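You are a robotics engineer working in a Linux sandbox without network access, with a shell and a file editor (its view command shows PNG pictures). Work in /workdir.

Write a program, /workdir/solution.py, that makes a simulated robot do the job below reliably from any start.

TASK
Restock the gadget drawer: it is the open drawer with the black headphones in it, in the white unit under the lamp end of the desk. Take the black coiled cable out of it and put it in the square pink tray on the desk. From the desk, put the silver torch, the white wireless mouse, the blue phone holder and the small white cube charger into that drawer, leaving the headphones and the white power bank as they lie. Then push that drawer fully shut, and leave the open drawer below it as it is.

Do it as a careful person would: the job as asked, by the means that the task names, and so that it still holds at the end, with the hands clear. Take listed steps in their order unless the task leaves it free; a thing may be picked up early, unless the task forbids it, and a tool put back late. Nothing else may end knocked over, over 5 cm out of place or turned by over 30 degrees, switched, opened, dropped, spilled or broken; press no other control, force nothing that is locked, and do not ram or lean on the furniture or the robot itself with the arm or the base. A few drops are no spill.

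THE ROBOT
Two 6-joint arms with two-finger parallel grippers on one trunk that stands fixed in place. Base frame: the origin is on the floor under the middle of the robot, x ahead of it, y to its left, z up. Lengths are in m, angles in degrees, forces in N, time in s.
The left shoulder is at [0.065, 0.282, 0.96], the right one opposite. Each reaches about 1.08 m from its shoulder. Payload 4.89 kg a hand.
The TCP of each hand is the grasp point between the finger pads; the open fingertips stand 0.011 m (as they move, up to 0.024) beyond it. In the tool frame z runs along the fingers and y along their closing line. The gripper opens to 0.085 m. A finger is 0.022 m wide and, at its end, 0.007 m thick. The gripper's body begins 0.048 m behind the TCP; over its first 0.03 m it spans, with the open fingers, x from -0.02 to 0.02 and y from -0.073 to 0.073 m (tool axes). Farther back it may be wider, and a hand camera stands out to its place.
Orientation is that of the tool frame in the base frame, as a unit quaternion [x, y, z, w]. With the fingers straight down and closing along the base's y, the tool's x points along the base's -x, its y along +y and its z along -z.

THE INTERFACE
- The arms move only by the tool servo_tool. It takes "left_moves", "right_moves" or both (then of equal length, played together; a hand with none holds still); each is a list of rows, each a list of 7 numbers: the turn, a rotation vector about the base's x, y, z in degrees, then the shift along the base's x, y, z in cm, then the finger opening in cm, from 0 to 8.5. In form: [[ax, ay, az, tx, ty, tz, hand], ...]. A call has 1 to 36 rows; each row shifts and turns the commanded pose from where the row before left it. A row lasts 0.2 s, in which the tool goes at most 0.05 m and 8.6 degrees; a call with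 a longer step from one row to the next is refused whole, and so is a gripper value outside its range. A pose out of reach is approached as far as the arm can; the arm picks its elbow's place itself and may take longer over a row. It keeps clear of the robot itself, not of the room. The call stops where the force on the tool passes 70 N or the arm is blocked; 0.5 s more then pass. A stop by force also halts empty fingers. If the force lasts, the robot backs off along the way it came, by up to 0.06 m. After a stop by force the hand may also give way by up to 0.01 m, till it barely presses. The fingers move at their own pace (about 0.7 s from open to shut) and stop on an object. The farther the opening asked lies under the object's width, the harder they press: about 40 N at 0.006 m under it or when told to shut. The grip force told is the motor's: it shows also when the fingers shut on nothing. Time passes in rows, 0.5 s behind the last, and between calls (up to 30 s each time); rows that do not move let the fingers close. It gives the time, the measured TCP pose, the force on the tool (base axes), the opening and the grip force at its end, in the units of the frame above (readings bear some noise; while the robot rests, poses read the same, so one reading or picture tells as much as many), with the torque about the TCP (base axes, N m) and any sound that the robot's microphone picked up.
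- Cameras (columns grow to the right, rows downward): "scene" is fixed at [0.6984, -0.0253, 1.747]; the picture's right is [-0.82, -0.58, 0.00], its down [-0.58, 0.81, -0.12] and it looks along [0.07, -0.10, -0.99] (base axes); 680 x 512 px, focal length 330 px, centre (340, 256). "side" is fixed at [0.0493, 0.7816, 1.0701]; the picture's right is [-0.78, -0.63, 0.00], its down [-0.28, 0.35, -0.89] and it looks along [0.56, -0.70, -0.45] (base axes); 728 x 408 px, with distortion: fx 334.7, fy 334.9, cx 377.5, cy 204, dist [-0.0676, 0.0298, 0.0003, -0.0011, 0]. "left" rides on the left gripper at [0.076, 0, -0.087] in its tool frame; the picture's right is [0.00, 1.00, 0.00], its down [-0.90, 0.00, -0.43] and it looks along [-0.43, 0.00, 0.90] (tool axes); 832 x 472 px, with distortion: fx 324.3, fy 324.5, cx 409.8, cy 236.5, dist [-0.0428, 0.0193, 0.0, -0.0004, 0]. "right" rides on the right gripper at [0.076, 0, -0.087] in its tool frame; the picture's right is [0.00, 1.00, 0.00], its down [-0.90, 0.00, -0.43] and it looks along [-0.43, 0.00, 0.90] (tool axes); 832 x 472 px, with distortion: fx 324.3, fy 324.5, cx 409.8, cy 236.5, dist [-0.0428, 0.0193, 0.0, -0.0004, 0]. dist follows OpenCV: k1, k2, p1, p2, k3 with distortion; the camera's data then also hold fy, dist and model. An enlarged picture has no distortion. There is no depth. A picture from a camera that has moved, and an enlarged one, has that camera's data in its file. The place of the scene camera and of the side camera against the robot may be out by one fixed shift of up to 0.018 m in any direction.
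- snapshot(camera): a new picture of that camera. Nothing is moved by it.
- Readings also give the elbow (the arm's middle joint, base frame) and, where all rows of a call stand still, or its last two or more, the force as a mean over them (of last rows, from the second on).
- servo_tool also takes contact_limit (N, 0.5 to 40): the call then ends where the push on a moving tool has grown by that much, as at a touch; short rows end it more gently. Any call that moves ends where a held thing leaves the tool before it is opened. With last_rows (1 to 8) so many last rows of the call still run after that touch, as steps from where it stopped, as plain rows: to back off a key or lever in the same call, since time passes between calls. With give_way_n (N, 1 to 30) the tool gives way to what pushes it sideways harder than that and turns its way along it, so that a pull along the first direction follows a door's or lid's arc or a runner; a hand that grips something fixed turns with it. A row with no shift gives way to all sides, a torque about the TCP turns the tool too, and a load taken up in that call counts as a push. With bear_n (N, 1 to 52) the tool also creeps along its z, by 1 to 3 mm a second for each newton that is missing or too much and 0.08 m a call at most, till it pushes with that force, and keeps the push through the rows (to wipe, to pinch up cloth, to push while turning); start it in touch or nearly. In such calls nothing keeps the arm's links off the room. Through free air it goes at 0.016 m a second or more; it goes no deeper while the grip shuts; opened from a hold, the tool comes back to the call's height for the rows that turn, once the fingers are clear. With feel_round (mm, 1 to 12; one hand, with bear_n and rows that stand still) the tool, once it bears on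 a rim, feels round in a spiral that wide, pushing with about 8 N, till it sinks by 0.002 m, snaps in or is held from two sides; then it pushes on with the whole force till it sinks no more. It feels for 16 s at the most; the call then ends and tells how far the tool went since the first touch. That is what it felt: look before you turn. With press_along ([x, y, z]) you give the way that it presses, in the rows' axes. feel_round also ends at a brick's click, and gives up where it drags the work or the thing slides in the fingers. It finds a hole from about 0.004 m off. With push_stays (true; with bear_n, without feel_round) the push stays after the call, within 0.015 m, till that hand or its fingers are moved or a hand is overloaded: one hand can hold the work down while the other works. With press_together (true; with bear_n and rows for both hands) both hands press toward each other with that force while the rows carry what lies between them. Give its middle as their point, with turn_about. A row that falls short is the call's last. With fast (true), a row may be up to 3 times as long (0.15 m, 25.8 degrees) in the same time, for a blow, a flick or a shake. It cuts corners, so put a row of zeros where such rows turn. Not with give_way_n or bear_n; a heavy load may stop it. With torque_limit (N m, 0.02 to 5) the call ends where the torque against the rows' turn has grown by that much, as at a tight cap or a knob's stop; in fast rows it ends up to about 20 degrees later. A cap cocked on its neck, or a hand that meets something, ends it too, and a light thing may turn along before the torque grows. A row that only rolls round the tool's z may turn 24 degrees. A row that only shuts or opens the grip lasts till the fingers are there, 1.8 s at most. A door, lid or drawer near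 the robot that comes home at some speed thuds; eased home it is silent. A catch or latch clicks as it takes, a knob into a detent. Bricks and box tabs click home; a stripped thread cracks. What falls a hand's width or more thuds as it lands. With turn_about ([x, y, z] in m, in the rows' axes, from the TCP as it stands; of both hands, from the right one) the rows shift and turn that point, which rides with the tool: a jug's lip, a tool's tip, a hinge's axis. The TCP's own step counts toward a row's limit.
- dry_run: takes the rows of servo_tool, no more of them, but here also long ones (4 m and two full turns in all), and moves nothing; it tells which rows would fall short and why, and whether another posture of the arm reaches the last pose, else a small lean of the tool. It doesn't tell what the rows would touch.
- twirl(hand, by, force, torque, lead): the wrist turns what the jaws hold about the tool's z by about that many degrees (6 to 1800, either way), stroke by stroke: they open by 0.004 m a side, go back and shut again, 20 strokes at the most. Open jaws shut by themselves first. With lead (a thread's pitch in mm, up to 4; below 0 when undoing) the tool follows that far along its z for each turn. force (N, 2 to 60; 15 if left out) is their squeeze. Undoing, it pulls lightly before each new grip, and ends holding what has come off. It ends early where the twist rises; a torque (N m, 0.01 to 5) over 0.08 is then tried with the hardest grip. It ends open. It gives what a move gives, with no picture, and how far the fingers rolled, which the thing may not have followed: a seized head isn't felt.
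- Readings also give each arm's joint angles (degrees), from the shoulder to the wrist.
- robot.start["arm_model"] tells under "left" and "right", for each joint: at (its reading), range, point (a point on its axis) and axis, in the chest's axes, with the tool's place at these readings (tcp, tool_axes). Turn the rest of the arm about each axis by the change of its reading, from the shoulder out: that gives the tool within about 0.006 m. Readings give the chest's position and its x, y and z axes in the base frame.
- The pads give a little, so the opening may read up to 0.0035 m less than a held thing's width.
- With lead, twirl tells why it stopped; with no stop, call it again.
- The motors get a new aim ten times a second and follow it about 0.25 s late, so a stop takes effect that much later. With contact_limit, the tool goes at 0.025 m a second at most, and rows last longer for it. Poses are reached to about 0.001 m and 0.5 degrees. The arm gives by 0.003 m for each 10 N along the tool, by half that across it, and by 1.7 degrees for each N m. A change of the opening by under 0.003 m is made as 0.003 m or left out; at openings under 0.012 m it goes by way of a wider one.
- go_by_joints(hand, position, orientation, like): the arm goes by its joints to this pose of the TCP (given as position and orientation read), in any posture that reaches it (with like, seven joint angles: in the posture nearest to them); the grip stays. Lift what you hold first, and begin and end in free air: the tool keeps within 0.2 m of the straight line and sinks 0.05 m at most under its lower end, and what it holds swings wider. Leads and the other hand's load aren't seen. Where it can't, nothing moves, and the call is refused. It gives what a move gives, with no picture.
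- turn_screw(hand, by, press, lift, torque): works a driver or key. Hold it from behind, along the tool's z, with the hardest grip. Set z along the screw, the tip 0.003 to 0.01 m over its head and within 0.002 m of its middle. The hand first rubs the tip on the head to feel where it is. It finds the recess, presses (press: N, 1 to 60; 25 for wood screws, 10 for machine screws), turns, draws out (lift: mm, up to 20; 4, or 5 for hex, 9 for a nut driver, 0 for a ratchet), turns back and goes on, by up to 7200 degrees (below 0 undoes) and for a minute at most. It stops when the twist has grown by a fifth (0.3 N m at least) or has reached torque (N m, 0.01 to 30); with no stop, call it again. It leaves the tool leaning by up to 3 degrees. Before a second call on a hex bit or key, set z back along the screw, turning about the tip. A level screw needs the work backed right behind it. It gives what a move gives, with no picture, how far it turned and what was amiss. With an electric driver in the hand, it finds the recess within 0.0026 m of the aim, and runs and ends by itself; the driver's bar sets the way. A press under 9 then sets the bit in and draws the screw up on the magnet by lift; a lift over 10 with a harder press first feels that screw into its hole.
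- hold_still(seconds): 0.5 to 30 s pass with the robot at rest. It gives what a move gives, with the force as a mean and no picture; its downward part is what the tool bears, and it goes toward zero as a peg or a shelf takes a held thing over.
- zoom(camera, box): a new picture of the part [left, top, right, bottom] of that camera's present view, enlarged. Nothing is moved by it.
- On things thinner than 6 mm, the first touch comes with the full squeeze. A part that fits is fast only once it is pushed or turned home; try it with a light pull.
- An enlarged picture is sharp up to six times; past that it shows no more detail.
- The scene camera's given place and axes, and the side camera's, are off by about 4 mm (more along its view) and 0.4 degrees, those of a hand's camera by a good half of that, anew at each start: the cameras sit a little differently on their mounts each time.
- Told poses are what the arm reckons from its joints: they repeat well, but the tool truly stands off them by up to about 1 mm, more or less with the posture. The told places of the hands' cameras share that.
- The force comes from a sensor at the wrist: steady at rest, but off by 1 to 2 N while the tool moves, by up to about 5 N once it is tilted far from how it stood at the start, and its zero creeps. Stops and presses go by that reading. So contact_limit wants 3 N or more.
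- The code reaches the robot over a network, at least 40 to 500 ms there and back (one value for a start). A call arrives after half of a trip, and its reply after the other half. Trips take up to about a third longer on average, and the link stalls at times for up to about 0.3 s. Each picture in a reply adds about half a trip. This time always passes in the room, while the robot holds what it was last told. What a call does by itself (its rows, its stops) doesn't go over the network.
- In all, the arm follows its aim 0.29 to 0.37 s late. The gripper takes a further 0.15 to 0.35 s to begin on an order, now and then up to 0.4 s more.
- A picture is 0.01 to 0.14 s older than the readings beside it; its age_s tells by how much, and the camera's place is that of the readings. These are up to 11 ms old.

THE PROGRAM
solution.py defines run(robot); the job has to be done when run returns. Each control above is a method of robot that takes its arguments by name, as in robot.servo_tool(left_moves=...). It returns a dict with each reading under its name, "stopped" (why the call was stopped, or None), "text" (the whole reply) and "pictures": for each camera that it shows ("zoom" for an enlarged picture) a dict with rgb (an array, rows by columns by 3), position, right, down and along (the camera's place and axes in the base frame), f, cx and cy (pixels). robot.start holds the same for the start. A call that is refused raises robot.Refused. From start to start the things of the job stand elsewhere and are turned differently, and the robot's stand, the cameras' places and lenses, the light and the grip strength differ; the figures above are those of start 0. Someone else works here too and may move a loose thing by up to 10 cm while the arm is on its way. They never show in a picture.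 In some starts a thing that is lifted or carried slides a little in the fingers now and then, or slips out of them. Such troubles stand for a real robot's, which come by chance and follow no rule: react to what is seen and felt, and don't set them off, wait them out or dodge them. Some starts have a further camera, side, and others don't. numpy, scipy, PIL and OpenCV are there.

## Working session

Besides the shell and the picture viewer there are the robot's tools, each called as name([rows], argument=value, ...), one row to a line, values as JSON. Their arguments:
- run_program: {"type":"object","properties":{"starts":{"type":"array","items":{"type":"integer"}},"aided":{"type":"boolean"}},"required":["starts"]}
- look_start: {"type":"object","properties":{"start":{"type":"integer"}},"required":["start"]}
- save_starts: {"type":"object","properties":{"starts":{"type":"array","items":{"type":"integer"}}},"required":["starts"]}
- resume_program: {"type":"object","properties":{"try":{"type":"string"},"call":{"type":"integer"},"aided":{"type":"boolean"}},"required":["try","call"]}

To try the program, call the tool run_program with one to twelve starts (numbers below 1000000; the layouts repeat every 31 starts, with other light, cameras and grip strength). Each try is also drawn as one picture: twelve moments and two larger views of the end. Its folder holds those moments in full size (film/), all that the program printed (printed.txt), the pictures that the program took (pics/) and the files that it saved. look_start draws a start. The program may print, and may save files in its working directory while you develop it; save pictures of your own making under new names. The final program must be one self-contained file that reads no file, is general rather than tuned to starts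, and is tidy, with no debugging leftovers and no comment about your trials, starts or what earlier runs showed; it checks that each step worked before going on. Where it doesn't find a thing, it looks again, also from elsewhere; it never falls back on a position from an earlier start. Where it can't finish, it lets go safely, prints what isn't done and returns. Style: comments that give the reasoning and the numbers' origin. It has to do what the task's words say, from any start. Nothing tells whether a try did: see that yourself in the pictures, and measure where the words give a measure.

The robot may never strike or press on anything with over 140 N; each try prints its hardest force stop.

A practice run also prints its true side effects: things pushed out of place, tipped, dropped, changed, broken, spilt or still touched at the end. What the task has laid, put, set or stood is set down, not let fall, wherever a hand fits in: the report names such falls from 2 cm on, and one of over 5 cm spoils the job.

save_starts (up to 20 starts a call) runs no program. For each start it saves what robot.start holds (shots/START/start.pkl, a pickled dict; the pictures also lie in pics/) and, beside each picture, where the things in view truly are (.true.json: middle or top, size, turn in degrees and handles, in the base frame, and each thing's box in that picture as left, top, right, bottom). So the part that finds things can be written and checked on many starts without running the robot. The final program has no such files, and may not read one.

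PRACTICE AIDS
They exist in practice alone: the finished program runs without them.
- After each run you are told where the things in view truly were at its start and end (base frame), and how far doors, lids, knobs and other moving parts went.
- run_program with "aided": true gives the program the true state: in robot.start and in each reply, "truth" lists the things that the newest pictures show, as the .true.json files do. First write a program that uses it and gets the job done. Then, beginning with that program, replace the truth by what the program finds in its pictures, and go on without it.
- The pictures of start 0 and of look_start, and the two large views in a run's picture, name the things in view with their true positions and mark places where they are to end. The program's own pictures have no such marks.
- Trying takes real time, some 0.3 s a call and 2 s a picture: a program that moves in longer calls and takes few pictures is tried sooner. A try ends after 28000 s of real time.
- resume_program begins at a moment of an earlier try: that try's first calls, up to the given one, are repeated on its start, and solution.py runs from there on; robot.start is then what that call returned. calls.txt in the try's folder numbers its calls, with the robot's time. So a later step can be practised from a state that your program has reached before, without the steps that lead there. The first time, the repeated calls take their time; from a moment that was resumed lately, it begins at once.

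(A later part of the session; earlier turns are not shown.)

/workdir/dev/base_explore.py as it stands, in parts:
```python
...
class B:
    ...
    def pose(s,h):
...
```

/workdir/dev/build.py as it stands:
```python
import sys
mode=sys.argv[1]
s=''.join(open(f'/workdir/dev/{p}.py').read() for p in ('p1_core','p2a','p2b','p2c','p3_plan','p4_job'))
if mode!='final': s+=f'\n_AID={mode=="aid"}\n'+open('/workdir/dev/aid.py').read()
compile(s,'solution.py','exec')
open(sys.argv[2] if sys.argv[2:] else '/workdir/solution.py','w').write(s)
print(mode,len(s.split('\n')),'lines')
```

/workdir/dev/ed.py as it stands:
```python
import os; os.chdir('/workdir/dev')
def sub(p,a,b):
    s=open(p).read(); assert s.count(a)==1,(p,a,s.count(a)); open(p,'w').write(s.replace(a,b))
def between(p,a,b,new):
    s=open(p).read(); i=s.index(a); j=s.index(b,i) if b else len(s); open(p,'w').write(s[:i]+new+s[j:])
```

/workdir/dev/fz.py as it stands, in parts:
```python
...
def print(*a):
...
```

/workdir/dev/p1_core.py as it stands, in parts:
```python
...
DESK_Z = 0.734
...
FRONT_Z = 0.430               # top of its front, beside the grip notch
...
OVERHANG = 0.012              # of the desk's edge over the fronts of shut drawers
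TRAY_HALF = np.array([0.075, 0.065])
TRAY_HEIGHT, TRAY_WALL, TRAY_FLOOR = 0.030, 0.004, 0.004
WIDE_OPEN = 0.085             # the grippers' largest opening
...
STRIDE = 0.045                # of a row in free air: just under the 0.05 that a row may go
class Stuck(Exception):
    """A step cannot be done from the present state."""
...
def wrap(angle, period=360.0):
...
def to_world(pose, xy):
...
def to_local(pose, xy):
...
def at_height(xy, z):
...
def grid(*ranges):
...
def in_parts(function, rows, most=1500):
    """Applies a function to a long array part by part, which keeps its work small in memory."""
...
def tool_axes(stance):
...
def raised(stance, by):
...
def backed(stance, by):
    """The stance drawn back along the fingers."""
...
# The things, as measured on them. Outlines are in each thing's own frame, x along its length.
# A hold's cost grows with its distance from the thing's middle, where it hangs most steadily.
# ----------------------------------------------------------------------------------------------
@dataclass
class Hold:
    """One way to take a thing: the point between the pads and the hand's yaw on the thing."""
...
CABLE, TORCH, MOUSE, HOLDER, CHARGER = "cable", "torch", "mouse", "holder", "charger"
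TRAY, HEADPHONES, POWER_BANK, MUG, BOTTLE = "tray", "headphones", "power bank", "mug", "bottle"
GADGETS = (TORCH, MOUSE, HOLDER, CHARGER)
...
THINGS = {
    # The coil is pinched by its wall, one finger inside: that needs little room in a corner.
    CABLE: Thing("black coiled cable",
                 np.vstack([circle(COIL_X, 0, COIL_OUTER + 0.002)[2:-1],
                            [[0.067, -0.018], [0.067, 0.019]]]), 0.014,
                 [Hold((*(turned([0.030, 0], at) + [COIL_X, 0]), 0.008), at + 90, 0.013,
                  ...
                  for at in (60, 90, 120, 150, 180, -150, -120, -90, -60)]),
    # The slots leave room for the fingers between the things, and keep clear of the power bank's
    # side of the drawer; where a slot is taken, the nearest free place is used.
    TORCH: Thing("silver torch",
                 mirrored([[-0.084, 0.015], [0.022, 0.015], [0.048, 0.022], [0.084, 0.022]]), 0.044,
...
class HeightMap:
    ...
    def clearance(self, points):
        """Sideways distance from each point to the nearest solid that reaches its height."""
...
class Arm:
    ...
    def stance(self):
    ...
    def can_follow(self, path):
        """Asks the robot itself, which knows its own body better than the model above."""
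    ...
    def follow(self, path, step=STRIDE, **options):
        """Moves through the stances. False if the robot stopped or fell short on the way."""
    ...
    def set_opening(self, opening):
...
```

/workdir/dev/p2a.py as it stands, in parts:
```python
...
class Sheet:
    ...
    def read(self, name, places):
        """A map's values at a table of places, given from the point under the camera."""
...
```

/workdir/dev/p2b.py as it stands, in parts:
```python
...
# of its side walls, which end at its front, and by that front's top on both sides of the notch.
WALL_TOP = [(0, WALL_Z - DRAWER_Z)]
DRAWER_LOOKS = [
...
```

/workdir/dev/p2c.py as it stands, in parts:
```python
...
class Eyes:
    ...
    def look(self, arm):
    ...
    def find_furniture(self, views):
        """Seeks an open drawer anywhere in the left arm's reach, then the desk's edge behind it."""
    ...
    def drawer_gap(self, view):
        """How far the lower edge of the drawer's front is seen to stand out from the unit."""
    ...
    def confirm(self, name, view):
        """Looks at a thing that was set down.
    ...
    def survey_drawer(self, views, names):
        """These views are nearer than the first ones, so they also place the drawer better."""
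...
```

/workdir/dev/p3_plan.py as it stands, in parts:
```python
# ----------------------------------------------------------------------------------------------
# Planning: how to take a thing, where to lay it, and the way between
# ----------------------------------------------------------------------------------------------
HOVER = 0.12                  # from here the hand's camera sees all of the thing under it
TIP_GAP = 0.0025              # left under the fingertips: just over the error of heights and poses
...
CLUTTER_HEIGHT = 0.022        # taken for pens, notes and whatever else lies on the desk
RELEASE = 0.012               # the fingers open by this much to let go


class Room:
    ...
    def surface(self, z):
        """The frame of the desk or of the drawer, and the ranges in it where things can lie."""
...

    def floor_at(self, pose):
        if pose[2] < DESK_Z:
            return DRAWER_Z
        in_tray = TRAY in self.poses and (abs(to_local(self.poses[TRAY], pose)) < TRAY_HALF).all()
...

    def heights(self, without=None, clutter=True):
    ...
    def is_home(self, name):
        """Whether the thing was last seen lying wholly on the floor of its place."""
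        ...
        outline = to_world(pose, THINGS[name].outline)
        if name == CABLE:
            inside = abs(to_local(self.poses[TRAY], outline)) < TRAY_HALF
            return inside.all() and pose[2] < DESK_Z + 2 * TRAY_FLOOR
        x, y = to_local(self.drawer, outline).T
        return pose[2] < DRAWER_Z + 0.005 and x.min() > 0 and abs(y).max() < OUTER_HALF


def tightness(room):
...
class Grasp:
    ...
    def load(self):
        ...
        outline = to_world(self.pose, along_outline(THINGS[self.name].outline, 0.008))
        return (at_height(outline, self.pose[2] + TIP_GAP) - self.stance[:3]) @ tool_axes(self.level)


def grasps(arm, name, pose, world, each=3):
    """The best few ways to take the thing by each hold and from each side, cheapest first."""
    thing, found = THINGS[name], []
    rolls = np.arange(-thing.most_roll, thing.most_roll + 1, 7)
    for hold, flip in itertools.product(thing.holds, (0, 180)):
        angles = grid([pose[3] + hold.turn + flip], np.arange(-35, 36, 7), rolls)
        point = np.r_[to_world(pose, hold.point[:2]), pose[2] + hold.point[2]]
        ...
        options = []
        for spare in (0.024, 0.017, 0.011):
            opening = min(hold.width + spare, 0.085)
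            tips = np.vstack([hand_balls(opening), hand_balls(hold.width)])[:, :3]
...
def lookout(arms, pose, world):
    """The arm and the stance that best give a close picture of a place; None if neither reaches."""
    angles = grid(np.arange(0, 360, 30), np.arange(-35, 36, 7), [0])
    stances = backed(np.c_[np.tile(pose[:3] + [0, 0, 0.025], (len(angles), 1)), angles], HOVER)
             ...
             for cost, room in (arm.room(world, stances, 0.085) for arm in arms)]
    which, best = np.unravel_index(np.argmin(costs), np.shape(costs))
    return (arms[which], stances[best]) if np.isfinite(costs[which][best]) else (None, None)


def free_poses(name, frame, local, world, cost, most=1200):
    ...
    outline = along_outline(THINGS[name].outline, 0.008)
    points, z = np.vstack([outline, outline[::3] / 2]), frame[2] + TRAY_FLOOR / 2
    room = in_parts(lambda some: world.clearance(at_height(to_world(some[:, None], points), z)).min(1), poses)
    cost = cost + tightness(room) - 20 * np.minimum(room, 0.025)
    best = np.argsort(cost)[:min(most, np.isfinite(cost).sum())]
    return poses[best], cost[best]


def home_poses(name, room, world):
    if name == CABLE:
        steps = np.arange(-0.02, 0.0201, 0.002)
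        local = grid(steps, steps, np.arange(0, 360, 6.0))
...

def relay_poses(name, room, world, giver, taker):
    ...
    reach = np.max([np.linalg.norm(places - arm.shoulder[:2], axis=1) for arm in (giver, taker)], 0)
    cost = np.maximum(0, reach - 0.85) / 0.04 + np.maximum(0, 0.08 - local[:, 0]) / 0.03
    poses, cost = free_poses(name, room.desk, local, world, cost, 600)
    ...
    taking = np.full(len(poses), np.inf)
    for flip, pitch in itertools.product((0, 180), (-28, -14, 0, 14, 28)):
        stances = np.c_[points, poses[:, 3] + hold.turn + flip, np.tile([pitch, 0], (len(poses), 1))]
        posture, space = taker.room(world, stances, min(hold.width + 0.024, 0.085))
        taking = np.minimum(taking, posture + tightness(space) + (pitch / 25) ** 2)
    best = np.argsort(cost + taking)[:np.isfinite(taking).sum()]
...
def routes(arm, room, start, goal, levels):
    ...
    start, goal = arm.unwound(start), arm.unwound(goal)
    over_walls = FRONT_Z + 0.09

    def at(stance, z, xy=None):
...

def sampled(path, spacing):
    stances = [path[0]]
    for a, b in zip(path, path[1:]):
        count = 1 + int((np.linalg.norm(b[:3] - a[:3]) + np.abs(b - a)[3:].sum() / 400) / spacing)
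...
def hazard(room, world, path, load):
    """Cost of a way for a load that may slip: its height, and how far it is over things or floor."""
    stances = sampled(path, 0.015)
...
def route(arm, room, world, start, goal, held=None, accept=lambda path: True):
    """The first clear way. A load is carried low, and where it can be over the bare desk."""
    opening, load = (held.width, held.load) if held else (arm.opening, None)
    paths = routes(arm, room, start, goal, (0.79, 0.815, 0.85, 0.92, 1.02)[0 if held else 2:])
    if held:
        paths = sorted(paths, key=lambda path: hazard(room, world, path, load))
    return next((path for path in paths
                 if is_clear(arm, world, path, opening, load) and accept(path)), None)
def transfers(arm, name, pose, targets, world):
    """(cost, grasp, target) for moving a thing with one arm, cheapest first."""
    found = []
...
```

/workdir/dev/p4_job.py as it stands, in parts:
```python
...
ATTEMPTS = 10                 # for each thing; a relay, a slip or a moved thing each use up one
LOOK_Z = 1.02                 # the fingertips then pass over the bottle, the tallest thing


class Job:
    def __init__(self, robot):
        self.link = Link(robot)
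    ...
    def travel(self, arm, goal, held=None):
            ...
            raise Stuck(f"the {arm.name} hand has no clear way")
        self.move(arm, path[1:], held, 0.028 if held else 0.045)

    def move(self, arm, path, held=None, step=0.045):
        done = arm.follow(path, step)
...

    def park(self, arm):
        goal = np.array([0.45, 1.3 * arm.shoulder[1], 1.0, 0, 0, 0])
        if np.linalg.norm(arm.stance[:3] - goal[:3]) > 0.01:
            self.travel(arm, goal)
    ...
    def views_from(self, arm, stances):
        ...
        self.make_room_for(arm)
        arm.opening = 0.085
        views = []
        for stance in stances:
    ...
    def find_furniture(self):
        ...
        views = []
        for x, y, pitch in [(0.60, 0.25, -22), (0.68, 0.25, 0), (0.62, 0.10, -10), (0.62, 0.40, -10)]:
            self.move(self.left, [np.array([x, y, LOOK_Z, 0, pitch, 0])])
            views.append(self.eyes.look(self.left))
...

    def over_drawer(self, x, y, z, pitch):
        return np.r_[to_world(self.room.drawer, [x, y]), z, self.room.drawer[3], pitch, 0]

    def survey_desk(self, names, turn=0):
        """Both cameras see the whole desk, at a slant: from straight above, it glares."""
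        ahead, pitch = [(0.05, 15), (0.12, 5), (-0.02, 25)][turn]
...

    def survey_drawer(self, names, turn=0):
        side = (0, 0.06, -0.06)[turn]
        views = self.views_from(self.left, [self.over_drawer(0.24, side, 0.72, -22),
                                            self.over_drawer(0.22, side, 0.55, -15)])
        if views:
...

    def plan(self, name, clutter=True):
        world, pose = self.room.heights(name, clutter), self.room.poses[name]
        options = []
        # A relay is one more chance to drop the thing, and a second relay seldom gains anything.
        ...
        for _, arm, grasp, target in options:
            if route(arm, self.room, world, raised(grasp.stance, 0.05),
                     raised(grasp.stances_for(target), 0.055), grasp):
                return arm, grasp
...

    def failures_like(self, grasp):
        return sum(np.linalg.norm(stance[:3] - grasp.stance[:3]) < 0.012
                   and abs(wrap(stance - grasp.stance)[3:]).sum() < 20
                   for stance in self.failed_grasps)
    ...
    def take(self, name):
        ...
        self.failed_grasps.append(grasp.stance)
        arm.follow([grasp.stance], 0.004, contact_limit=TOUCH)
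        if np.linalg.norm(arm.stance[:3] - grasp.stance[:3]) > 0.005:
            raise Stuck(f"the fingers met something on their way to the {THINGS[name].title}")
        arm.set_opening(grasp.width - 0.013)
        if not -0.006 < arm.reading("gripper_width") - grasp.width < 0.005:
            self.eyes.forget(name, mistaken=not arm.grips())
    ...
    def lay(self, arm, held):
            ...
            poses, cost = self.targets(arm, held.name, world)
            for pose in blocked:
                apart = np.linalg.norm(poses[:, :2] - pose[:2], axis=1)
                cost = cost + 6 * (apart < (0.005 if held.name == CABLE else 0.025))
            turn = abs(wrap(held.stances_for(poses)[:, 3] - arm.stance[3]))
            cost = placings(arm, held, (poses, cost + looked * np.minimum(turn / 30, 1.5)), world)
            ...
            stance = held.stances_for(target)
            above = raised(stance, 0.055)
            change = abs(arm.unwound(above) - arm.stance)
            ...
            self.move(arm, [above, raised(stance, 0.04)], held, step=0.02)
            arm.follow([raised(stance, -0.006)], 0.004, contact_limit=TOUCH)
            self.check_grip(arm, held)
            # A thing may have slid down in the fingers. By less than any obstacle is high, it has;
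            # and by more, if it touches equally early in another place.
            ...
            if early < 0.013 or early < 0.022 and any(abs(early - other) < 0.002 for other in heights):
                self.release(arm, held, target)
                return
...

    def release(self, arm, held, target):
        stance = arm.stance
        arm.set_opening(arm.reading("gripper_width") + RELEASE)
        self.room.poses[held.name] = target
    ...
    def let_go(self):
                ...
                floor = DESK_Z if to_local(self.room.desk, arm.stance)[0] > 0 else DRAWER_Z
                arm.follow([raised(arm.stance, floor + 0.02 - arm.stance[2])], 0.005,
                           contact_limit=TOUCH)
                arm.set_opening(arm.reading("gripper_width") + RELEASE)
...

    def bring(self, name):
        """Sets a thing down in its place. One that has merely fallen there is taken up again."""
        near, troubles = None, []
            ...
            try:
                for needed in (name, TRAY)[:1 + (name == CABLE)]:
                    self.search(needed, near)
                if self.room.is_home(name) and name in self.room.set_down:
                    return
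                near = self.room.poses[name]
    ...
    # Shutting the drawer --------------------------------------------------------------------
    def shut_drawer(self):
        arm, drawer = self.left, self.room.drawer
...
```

```bash
cd /workdir/dev; export OMP_NUM_THREADS=1
python3 - <<'E'
from ed import *
sub('p1_core.py','''    # The slots leave room for the fingers between the things, and keep clear of the power bank's
    # side of the drawer; where a slot is taken, the nearest free place is used.
''','')
sub('p1_core.py','''# A hold's cost grows with its distance from the thing's middle, where it hangs most steadily.
''','''# A hold's cost grows with its distance from the thing's middle, where it hangs most steadily.
# The slots share out the drawer's front half with room for the fingers between the things; where
# a slot is taken, the nearest free place is used.
''')
P='p3_plan.py'
sub(P,'''# Planning: how to take a thing, where to lay it, and the way between
''','''# Planning: how to take a thing, where to lay it, and the way between. Costs share one scale, on
# which 1 is a slight drawback: a lean of 25 degrees, 8 mm of clearance, 4 cm off a slot.
''')
sub(P,'''RELEASE = 0.012               # the fingers open by this much to let go
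''','''RELEASE = 0.012               # the fingers open by this much to let go: 6 mm clear on each side
SPARES = (0.024, 0.017, 0.011)            # opening over a thing's width, by the room beside it
PITCHES = np.arange(-35, 36, 7)           # leaning farther, the hand's camera nears the surface
ABOVE = 0.055                 # a load comes straight down from here, just over the tallest gadget
''')
sub(P,'''    def floor_at(self, pose):
''','''    def floor_at(self, pose):
        """The height of what lies under a pose: the drawer's floor, the desk or the tray's floor."""
''')
sub(P,'''        if name == CABLE:
            inside = abs(to_local(self.poses[TRAY], outline)) < TRAY_HALF
            return inside.all() and pose[2] < DESK_Z + 2 * TRAY_FLOOR
''','''        if name == CABLE:
            return (TRAY in self.poses and DESK_Z <= pose[2] < DESK_Z + 2 * TRAY_FLOOR
                    and (abs(to_local(self.poses[TRAY], outline)) < TRAY_HALF).all())
''')
sub(P,'''        return (at_height(outline, self.pose[2] + TIP_GAP) - self.stance[:3]) @ tool_axes(self.level)
''','''        points = at_height(outline, self.pose[2] + TIP_GAP)
        return (points - self.stance[:3]) @ tool_axes(self.level)
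''')
sub(P,'''    """The best few ways to take the thing by each hold and from each side, cheapest first."""
''','''    """The best few ways to take the thing by each hold and from each side, cheapest first.

    The fingertips go as low as they can, which gives the pads the most of the thing to hold.
    """
''')
sub(P,'grid([pose[3] + hold.turn + flip], np.arange(-35, 36, 7), rolls)','grid([pose[3] + hold.turn + flip], PITCHES, rolls)')
sub(P,'for spare in (0.024, 0.017, 0.011):','for spare in SPARES:')
sub(P,'min(hold.width + spare, 0.085)','min(hold.width + spare, WIDE_OPEN)')
between(P,'''    angles = grid(np.arange(0, 360, 30)''','''    which, best''','''    angles = grid(np.arange(0, 360, 30), PITCHES, [0])
    stances = backed(np.c_[np.tile(pose[:3] + [0, 0, 0.025], (len(angles), 1)), angles], HOVER)
    awkward = (angles[:, 1] / 25) ** 2 + abs(wrap(angles[:, 0])) / 180
    costs = [cost + tightness(room - 0.015) + awkward
             for cost, room in (arm.room(world, stances, WIDE_OPEN) for arm in arms)]
''')
sub(P,'''    points, z = np.vstack([outline, outline[::3] / 2]), frame[2] + TRAY_FLOOR / 2
    room = in_parts(lambda some: world.clearance(at_height(to_world(some[:, None], points), z)).min(1), poses)
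''','''    points, z = np.vstack([outline, outline[::3] / 2]), frame[2] + TRAY_FLOOR / 2

    def least_room(some):
        return world.clearance(at_height(to_world(some[:, None], points), z)).min(1)

    room = in_parts(least_room, poses)
''')
sub(P,'''def home_poses(name, room, world):
''','''def home_poses(name, room, world):
    """Where the thing can lie in the tray or the drawer."""
''')
sub(P,'''    cost = np.maximum(0, reach - 0.85) / 0.04''','''    # Best well within the reach of both, and not so near the edge that a slip would go over it.
    cost = np.maximum(0, reach - 0.85) / 0.04''')
sub(P,'''    for flip, pitch in itertools.product((0, 180), (-28, -14, 0, 14, 28)):
        stances = np.c_[points, poses[:, 3] + hold.turn + flip, np.tile([pitch, 0], (len(poses), 1))]
        posture, space = taker.room(world, stances, min(hold.width + 0.024, 0.085))
''','''    for flip, pitch in itertools.product((0, 180), PITCHES[1::2]):
        leaning = np.tile([pitch, 0], (len(poses), 1))
        stances = np.c_[points, poses[:, 3] + hold.turn + flip, leaning]
        posture, space = taker.room(world, stances, min(hold.width + SPARES[0], WIDE_OPEN))
''')
sub(P,'''    over_walls = FRONT_Z + 0.09
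''','''    over_walls = FRONT_Z + 0.09           # room for a load under the fingertips
''')
sub(P,'''def sampled(path, spacing):
''','''def sampled(path, spacing):
    """Stances along a path. A degree counts as the 2.5 mm that it moves the gripper's body."""
''')
sub(P,'''    """Cost of a way for a load that may slip: its height, and how far it is over things or floor."""''',
'''    """Cost of a way for a load that may slip: its height, and its length over things or floor."""''')
sub(P,'''    """The first clear way. A load is carried low, and where it can be over the bare desk."""
''','''    """The first clear way. A load is carried low, and where it can be over the bare desk.

    At the levels tried, a load passes over the pens, the tray and the gadgets in turn, and an
    empty hand over the gadgets, the mug and the bottle.
    """
''')
sub(P,'''    """(cost, grasp, target) for moving a thing with one arm, cheapest first."""''','''    """(cost, grasp, target) for moving a thing with one arm, cheapest first."""''')

P='p4_job.py'
sub(P,'''LOOK_Z = 1.02                 # the fingertips then pass over the bottle, the tallest thing
''','''LOOK_Z = 1.02                 # the fingertips then pass over the bottle, the tallest thing
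CARRYING = 0.028              # a row's step with a load: 0.14 m/s, so that nothing swings
FEELING = 0.004               # and where a touch is expected: 0.02 m/s, so that it stops in time
SQUEEZE = 0.013               # asked under a thing's width: twice what gives the full grip force
''')
sub(P,'held, 0.028 if held else 0.045)','held, CARRYING if held else STRIDE)')
sub(P,'held=None, step=0.045)','held=None, step=STRIDE)')
sub(P,'''        arm.opening = 0.085
        views''','''        arm.opening = WIDE_OPEN
        views''')
sub(P,'arm.opening = 0.085','arm.opening = WIDE_OPEN')
sub(P,'''    def park(self, arm):
''','''    def park(self, arm):
        """Up beside its own shoulder, out of the other arm's way and of everything else."""
''')
sub(P,'''        for x, y, pitch in [(0.60, 0.25, -22), (0.68, 0.25, 0), (0.62, 0.10, -10), (0.62, 0.40, -10)]:
''','''        for x, y, pitch in [(0.6, 0.25, -22), (0.68, 0.25, 0), (0.62, 0.1, -10), (0.62, 0.4, -10)]:
''')
sub(P,'''        """Both cameras see the whole desk, at a slant: from straight above, it glares."""''',
'''        """Six overlapping pictures, at a slant: from straight above, the desk glares.

        Each further turn of a search looks from other places.
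        """''')
sub(P,'''    def survey_drawer(self, names, turn=0):
''','''    def survey_drawer(self, names, turn=0):
        """One picture that holds all of the drawer, and a nearer one of its front half."""
''')
sub(P,'''    def plan(self, name, clutter=True):
''','''    def plan(self, name, clutter=True):
        """The arm and the grasp with which the thing can be taken, carried and laid."""
''')
sub(P,'''            if route(arm, self.room, world, raised(grasp.stance, 0.05),
                     raised(grasp.stances_for(target), 0.055), grasp):''','''            if route(arm, self.room, world, raised(grasp.stance, 0.05),
                     raised(grasp.stances_for(target), ABOVE), grasp):''')
sub(P,'''    def failures_like(self, grasp):
''','''    def failures_like(self, grasp):
        """A grasp is noted as failed before it is tried, and struck off when it has worked."""
''')
sub(P,'''        arm.follow([grasp.stance], 0.004, contact_limit=TOUCH)''','''        arm.follow([grasp.stance], FEELING, contact_limit=TOUCH)''')
sub(P,'''        arm.set_opening(grasp.width - 0.013)
''','''        arm.set_opening(grasp.width - SQUEEZE)
        # The pads give by up to 3.5 mm, and a thing gripped a little askew is a little wider.
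''')
sub(P,'above = raised(stance, 0.055)','above = raised(stance, ABOVE)')
sub(P,'''            for pose in blocked:
                apart = np.linalg.norm(poses[:, :2] - pose[:2], axis=1)
                cost = cost + 6 * (apart < (0.005 if held.name == CABLE else 0.025))
''','''            for pose in blocked:
                distance = np.linalg.norm(poses[:, :2] - pose[:2], axis=1)
                cost = cost + 6 * (distance < (0.005 if held.name == CABLE else 0.025))
''')
sub(P,'arm.follow([raised(stance, -0.006)], 0.004, contact_limit=TOUCH)','arm.follow([raised(stance, -0.006)], FEELING, contact_limit=TOUCH)')
between(P,'''            # A thing may have slid down''','''                self.release(''','''            # An early touch is an obstacle, or the thing has slid down in the fingers. It has slid
            # if no obstacle is that low, or if it touched equally early in another place.
            early = arm.stance[2] - stance[2]
            as_before = any(abs(early - other) < 0.002 for other in heights)
            if early < (0.022 if as_before else 0.013):
''')
sub(P,'''    def release(self, arm, held, target):
''','''    def release(self, arm, held, target):
        """Opens, rises straight out of the thing, and looks whether it lies where it should."""
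''')
sub(P,'''arm.follow([raised(arm.stance, floor + 0.02 - arm.stance[2])], 0.005,
''','''arm.follow([raised(arm.stance, floor + 0.02 - arm.stance[2])], FEELING,
''')
between(P,'''    def shut_drawer(self):''',None,'''    def before_drawer(self, x, z, pitch, y=0.0):
        return self.over_drawer(x, y, z, pitch)

    def get_before_drawer(self, arm):
        """Brings the shut fingers down between the robot and the drawer's front.

        The wrist has to stay off the robot's own plate, so the hand comes down leaning back.
        """
        at, world = self.before_drawer, self.room.heights()
        for gap, y, pitch in itertools.product((0.05, 0.04, 0.03), (0, -0.13, -0.19),
                                               (-15, -30, -40)):
            path = [arm.stance, at(0.08, 0.49, pitch, y), at(-gap, 0.47, pitch, y),
                    at(-gap, 0.41, pitch, y), at(-gap - 0.005, PUSH_Z, pitch / 2, y),
                    at(-gap, PUSH_Z, 0)]
            if arm.room(world, sampled(path, 0.004), 0.0)[1].min() > 0.006 and arm.can_follow(path):
                self.move(arm, path[1:], step=0.03)
                return
        raise Stuck("the hand cannot get in front of the drawer")

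    def shut_drawer(self):
        arm, at = self.left, self.before_drawer
        shut = to_local(self.room.drawer, self.room.desk)[0] + OVERHANG      # where its face ends
        self.make_room_for(arm)
        arm.opening = 0.0
        self.travel(arm, at(min(0.15, shut - 0.17), 0.53, -15))
        self.get_before_drawer(arm)
        # The side of the fingers pushes until the wrist nears the desk; then the hand leans and
        # their tips do. These stand so far ahead of the TCP:
        side, tips = 0.011, 0.025
        tips_z = PUSH_Z - 0.025
        self.move(arm, [at(0.0, PUSH_Z, 0)], step=FEELING)
        self.move(arm, [at(shut - 0.15 - side, PUSH_Z, 0)], step=0.01)
        self.move(arm, [at(shut - 0.20, PUSH_Z, 0), at(shut - 0.20, tips_z, 45)], step=0.02)
        self.move(arm, [at(shut - 0.165, tips_z, 45)], step=0.005)
        # Eased home at 6 mm/s, and pressed harder, up to the 40 N that a drawer may take, only if
        # it is felt or seen to stop short of the unit's face.
        for push in (15, 30, 40):
            self.move(arm, [at(shut - tips - 0.03, tips_z, 45)], step=0.01)
            arm.follow([at(shut - tips + 0.02, tips_z, 45)], 0.0012, contact_limit=push)
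            felt = shut - tips - to_local(self.room.drawer, arm.stance)[0]
            self.move(arm, [at(shut - 0.16, 0.40, 45), at(shut - 0.19, 0.56, 0)], step=0.03)
            self.drawer_shut = max(felt, self.eyes.drawer_gap(self.eyes.look(arm))) < SHUT
            if self.drawer_shut:
                return
            self.move(arm, [at(shut - 0.16, 0.40, 45)], step=0.03)

    # All of it ------------------------------------------------------------------------------
    def work(self):
        room = self.room
        self.find_furniture()
        for turn in range(2):
            for survey, names in ((self.survey_desk, {TRAY, MUG, BOTTLE, *GADGETS}),
                                  (self.survey_drawer, {CABLE, HEADPHONES, POWER_BANK})):
                if names - set(room.poses):
                    survey(names - set(room.poses), turn)
        self.bring(CABLE)
        if not self.is_placed(CABLE):
            raise Stuck("the cable has to be in the tray before the drawer is filled")
        for name in GADGETS:
            self.bring(name)
        # A thing that was in the way may be gone by now, and one laid down may have been moved.
        if room.is_home(CABLE):
            y = to_local(room.desk, room.poses[TRAY])[1]
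            for view in self.views_from(self.left, [self.over_desk(0.05, y, 15)]):
                self.eyes.confirm(CABLE, view)
        for name in (CABLE, *GADGETS):
            self.bring(name)
        if all(room.is_home(name) for name in (CABLE, *GADGETS)):
            self.shut_drawer()

    def withdraw(self):
        if self.room.desk is not None:
            self.let_go()
            for arm in self.arms:
                self.park(arm)

    def undone(self):
        steps = []
        for name in (CABLE, *GADGETS):
            title, place = THINGS[name].title, "pink tray" if name == CABLE else "drawer"
            if not self.room.is_home(name):
                steps.append(f"the {title} is not in the {place}")
            elif not self.is_placed(name):
                steps.append(f"the {title} fell into the {place} and was not laid anew")
        return steps + ["the drawer is not shut"] * (not self.drawer_shut)


def run(robot):
    job = Job(robot)
    for step in (job.work, job.withdraw):
        try:
            step()
        except (Stuck, robot.Refused) as trouble:
            print(f"Giving up: {trouble}")
    undone = job.undone()
    print("Not done: " + "; ".join(undone) if undone else "The drawer is restocked and shut.")
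''')
sub(P,'''SQUEEZE = 0.013 ''','''PUSH_Z = 0.385                # the fingertips then meet the drawer's front under its grip notch
SHUT = 0.008                  # a smaller gap is within what the desk's edge may be misjudged by
SQUEEZE = 0.013 ''')
sub(P,'''    def bring(self, name):
''','''    def is_placed(self, name):
        return self.room.is_home(name) and name in self.room.set_down

    def bring(self, name):
''')
sub(P,'''                if self.room.is_home(name) and name in self.room.set_down:
''','''                if self.is_placed(name):
''')
sub(P,'''                for needed in (name, TRAY)[:1 + (name == CABLE)]:
                    self.search(needed, near)
''','''                self.search(name, near)
                if name == CABLE:
                    self.search(TRAY)
''')
sub(P,'''    def before_drawer(self, x, z, pitch, y=0.0):
        return self.over_drawer(x, y, z, pitch)

''','')
s=open(P).read()
s=s.replace('''    def over_drawer(self, x, y, z, pitch):
''','''    def at_drawer(self, x, z, pitch, y=0.0):
''').replace('self.before_drawer','self.at_drawer').replace('''[self.over_drawer(0.24, side, 0.72, -22),
                                            self.over_drawer(0.22, side, 0.55, -15)]''','''[self.at_drawer(0.24, 0.72, -22, side),
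                                            self.at_drawer(0.22, 0.55, -15, side)]''')
open(P,'w').write(s)
E
awk 'length>100{print FILENAME":"FNR": "$0}' p1_core.py p2a.py p2b.py p2c.py p3_plan.py p4_job.py; grep -n over_drawer *.py; python3 -c "
import numpy as np; print(np.arange(-35,36,7)[1::2])"; sed -n 80,140p fz.py
```

```text
p3_plan.py:34:         """The height of what lies under a pose: the drawer's floor, the desk or the tray's floor."""
[-28 -14   0  14  28]
                    for hold in THINGS[name].holds:
                        if np.linalg.norm(to_world(p,hold.point[:2])-st[:2])<.016 and abs(wrap(st[3]-p[3]-hold.turn,180))<12 and ask<hold.width<s.width[n] and not s.held[n]:
                            s.held[n]=Grasp(name,s.true.poses.pop(name),st,hold.width,0,0); s.width[n]=hold.width
                if s.held[n]: continue
            s.width[n]=ask
            if s.pushing:
                shut=to_local(s.true.drawer,s.true.desk)[0]+OVERHANG
                if contact_limit and to_local(s.true.drawer,st)[0]>shut-.025: s.shut=True; stopped='touch'; break
            elif not bumped and not any('slip' in l for l in s.log[-1:]):
                pts=st[:3]+hand_balls(ask)[:,:3]@tool_axes(st).T
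                hit=low[world.cells(pts)]>pts[:,2]+.001
                if hit.any():
                    if contact_limit: s.cmd[n]=old; stopped='touch'; break
                    s.log.append(f'BUMP {n} {st.round(3)} open {ask:.3f} at {pts[hit][0].round(3)} top {low[world.cells(pts)][hit][0]:.3f} balls {np.flatnonzero(hit)}'); bumped=True
        for m in s.arms:
            if m==n:
                R,p=s.cmd[m]; R=Rotation.from_rotvec(s.rng.normal(0,.15,3),degrees=True)*R; p=p+s.rng.normal(0,.0003,3)
                s.state[m+'_position']=p.tolist(); s.state[m+'_orientation']=R.as_quat().tolist(); s.cmd[m]=(R,p)
            s.state[m+'_gripper_width']=s.width[m]; s.state[m+'_gripper_force']=30. if s.held[m] else 0.
        return dict(s.state,stopped=stopped,text=text)
def noisy(p): return p+np.r_[W.rng.normal(0,.0008,2),0,W.rng.normal(0,.5)]
def look(self,arm):
    name=sys._getframe(1).f_locals.get('name')
    if name in W.true.poses and W.true.poses[name][2]>.7 and not W.true.is_home(name) and W.rng.random()<W.move:
        W.scatter(name,.09,25,least=.04); W.log.append(f'moved {name} {W.true.poses[name].round(3)}')
    return FakeView(arm)
def seen(name,views,near,r):
    p=W.true.poses.get(name)
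    return p is not None and any(v.sees(p) for v in views) and np.linalg.norm(p[:3]-near[:3])<r
def fit_near(name,views,pose): return (noisy(W.true.poses[name]),.8) if seen(name,views,pose,.015) else (pose,.1)
def ff(self,views): self.room.drawer,self.room.desk=noisy(W.true.drawer)*[1,1,1,.3],W.true.desk+np.r_[W.rng.normal(0,.002,2),0,0]; self.room.desk[3]=self.room.drawer[3]; return True
def survey(self,views,names,frame,xr,yr):
    leads=[]
    for n in names:
        p=W.true.poses.get(n)
        if p is not None and abs(p[2]-frame[2])<.01 and any(v.sees(p) for v in views):
            x,y=to_local(frame,p)
            if xr[0]<x<xr[1] and yr[0]<y<yr[1]:
                if n in BYSTANDERS or W.rng.random()<.8: self.note(n,noisy(p),.8)
                else: leads.append((n,noisy(p)))
    return leads
Eyes.look=look; Eyes.find_furniture=ff; Eyes.survey=survey; Eyes.drawer_gap=lambda s,v:0. if W.shut else .05
Eyes.find_near=lambda s,name,v,pose:(noisy(W.true.poses[name]),.8) if seen(name,[v],pose,.13) else (None,0.)
Eyes.fit_at=lambda s,name,v,pose:(*fit_near(name,[v],pose),float(v.sees(pose)))
Eyes.update_held=lambda s,h,st,v:s.refresh(v)
Eyes.mark_clutter=lambda s,v:setattr(s.room,'clutter',W.true.clutter)
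Eyes.survey_drawer=lambda s,views,names:s.survey(views,[n for n in IN_DRAWER if n in names],s.room.drawer,(0.025,.4),(-.135,.135))
_sd=Job.shut_drawer
def sd(self): W.pushing=True; _sd(self)
Job.shut_drawer=sd
def print(*a):
    t=' '.join(map(str,a))
    if t not in W.log[-3:]: W.log.append(t)
    if 'neither' in t or 'no free' in t or 'no clear' in t:
        f=f'/tmp/fz/{W.seed}_{[k for k in N if THINGS[k].title in t and k] or ""}.pkl'.replace("'",'').replace('[','').replace(']','')
        if not os.path.exists(f): pickle.dump(dict(lay=W.seed%31,poses=W.true.poses,text=t),open(f,'wb'))
import os; os.makedirs('/tmp/fz',exist_ok=True)
def plain(l): return l[:4] in ('slip','move','The ') or 'slipped' in l or 'not close' in l
if __name__=='__main__':
    a,b,slip,move=int(sys.argv[1]),int(sys.argv[2]),float(sys.argv[3]),float(sys.argv[4]); good=0
    for seed in range(a,b):
```

```bash
cd /workdir/dev; export OMP_NUM_THREADS=1
python3 - <<'E'
from ed import *
sub('p3_plan.py','''"""The height of what lies under a pose: the drawer's floor, the desk or the tray's floor."""''','''"""The height of what lies under a pose: drawer floor, desk or tray floor."""''')
sub('fz.py','def survey(self,views,names,frame,xr,yr):\n','def survey(self,views,names,z):\n    frame,xr,yr=self.room.surface(z)\n')
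sub('fz.py','s.room.drawer,(0.025,.4),(-.135,.135))','DRAWER_Z)')
E
timeout 560 python3 fz.py 300 325 0.15 0.1 2>&1 | tail -30; python3 build.py log
```

```text
      slip charger [  0.665   0.27    0.287 -97.922]
      Trouble: neither arm can take the small white cube charger where it lies
      Not done: the small white cube charger fell into the drawer and was not laid anew
      left: {} desk [0.74 0.25]
316 OK 135 calls 30s
      slip torch [  0.563   0.283   0.287 179.733]
      Trouble: neither arm can take the silver torch where it lies
      slip charger [ 0.662  0.188  0.287 59.636]
      Trouble: neither arm can take the small white cube charger where it lies
      Trouble: neither arm can take the silver torch where it lies
      Not done: the silver torch fell into the drawer and was not laid anew; the small white cube charger fell into the drawer and was not laid anew
      left: {} desk [0.69 0.3 ]
320 OK 153 calls 18s
      moved charger [   0.76    -0.088    0.734 -260.811]
      moved charger [   0.816   -0.156    0.734 -272.139]
      Trouble: the small white cube charger is not where it was
      left: {} desk [0.74 0.3 ]
321 OK 172 calls 18s
      REACH left [  0.781  -0.174   0.868 -85.704   7.816  -2.65 ]
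      Trouble: the left hand was stopped on its way
      left: {} desk [0.74 0.25]
324 OK 130 calls 19s
      moved torch [  0.741  -0.455   0.734 -27.67 ]
      moved torch [  0.739  -0.529   0.734 -51.56 ]
      Trouble: the silver torch is not seen twice in one place
      slip charger [  0.627   0.285   0.287 -84.021]
      Trouble: neither arm can take the small white cube charger where it lies
      Not done: the small white cube charger fell into the drawer and was not laid anew
      left: {} desk [0.69 0.3 ]
good 25 of 25 cpu 407
log 2043 lines
```

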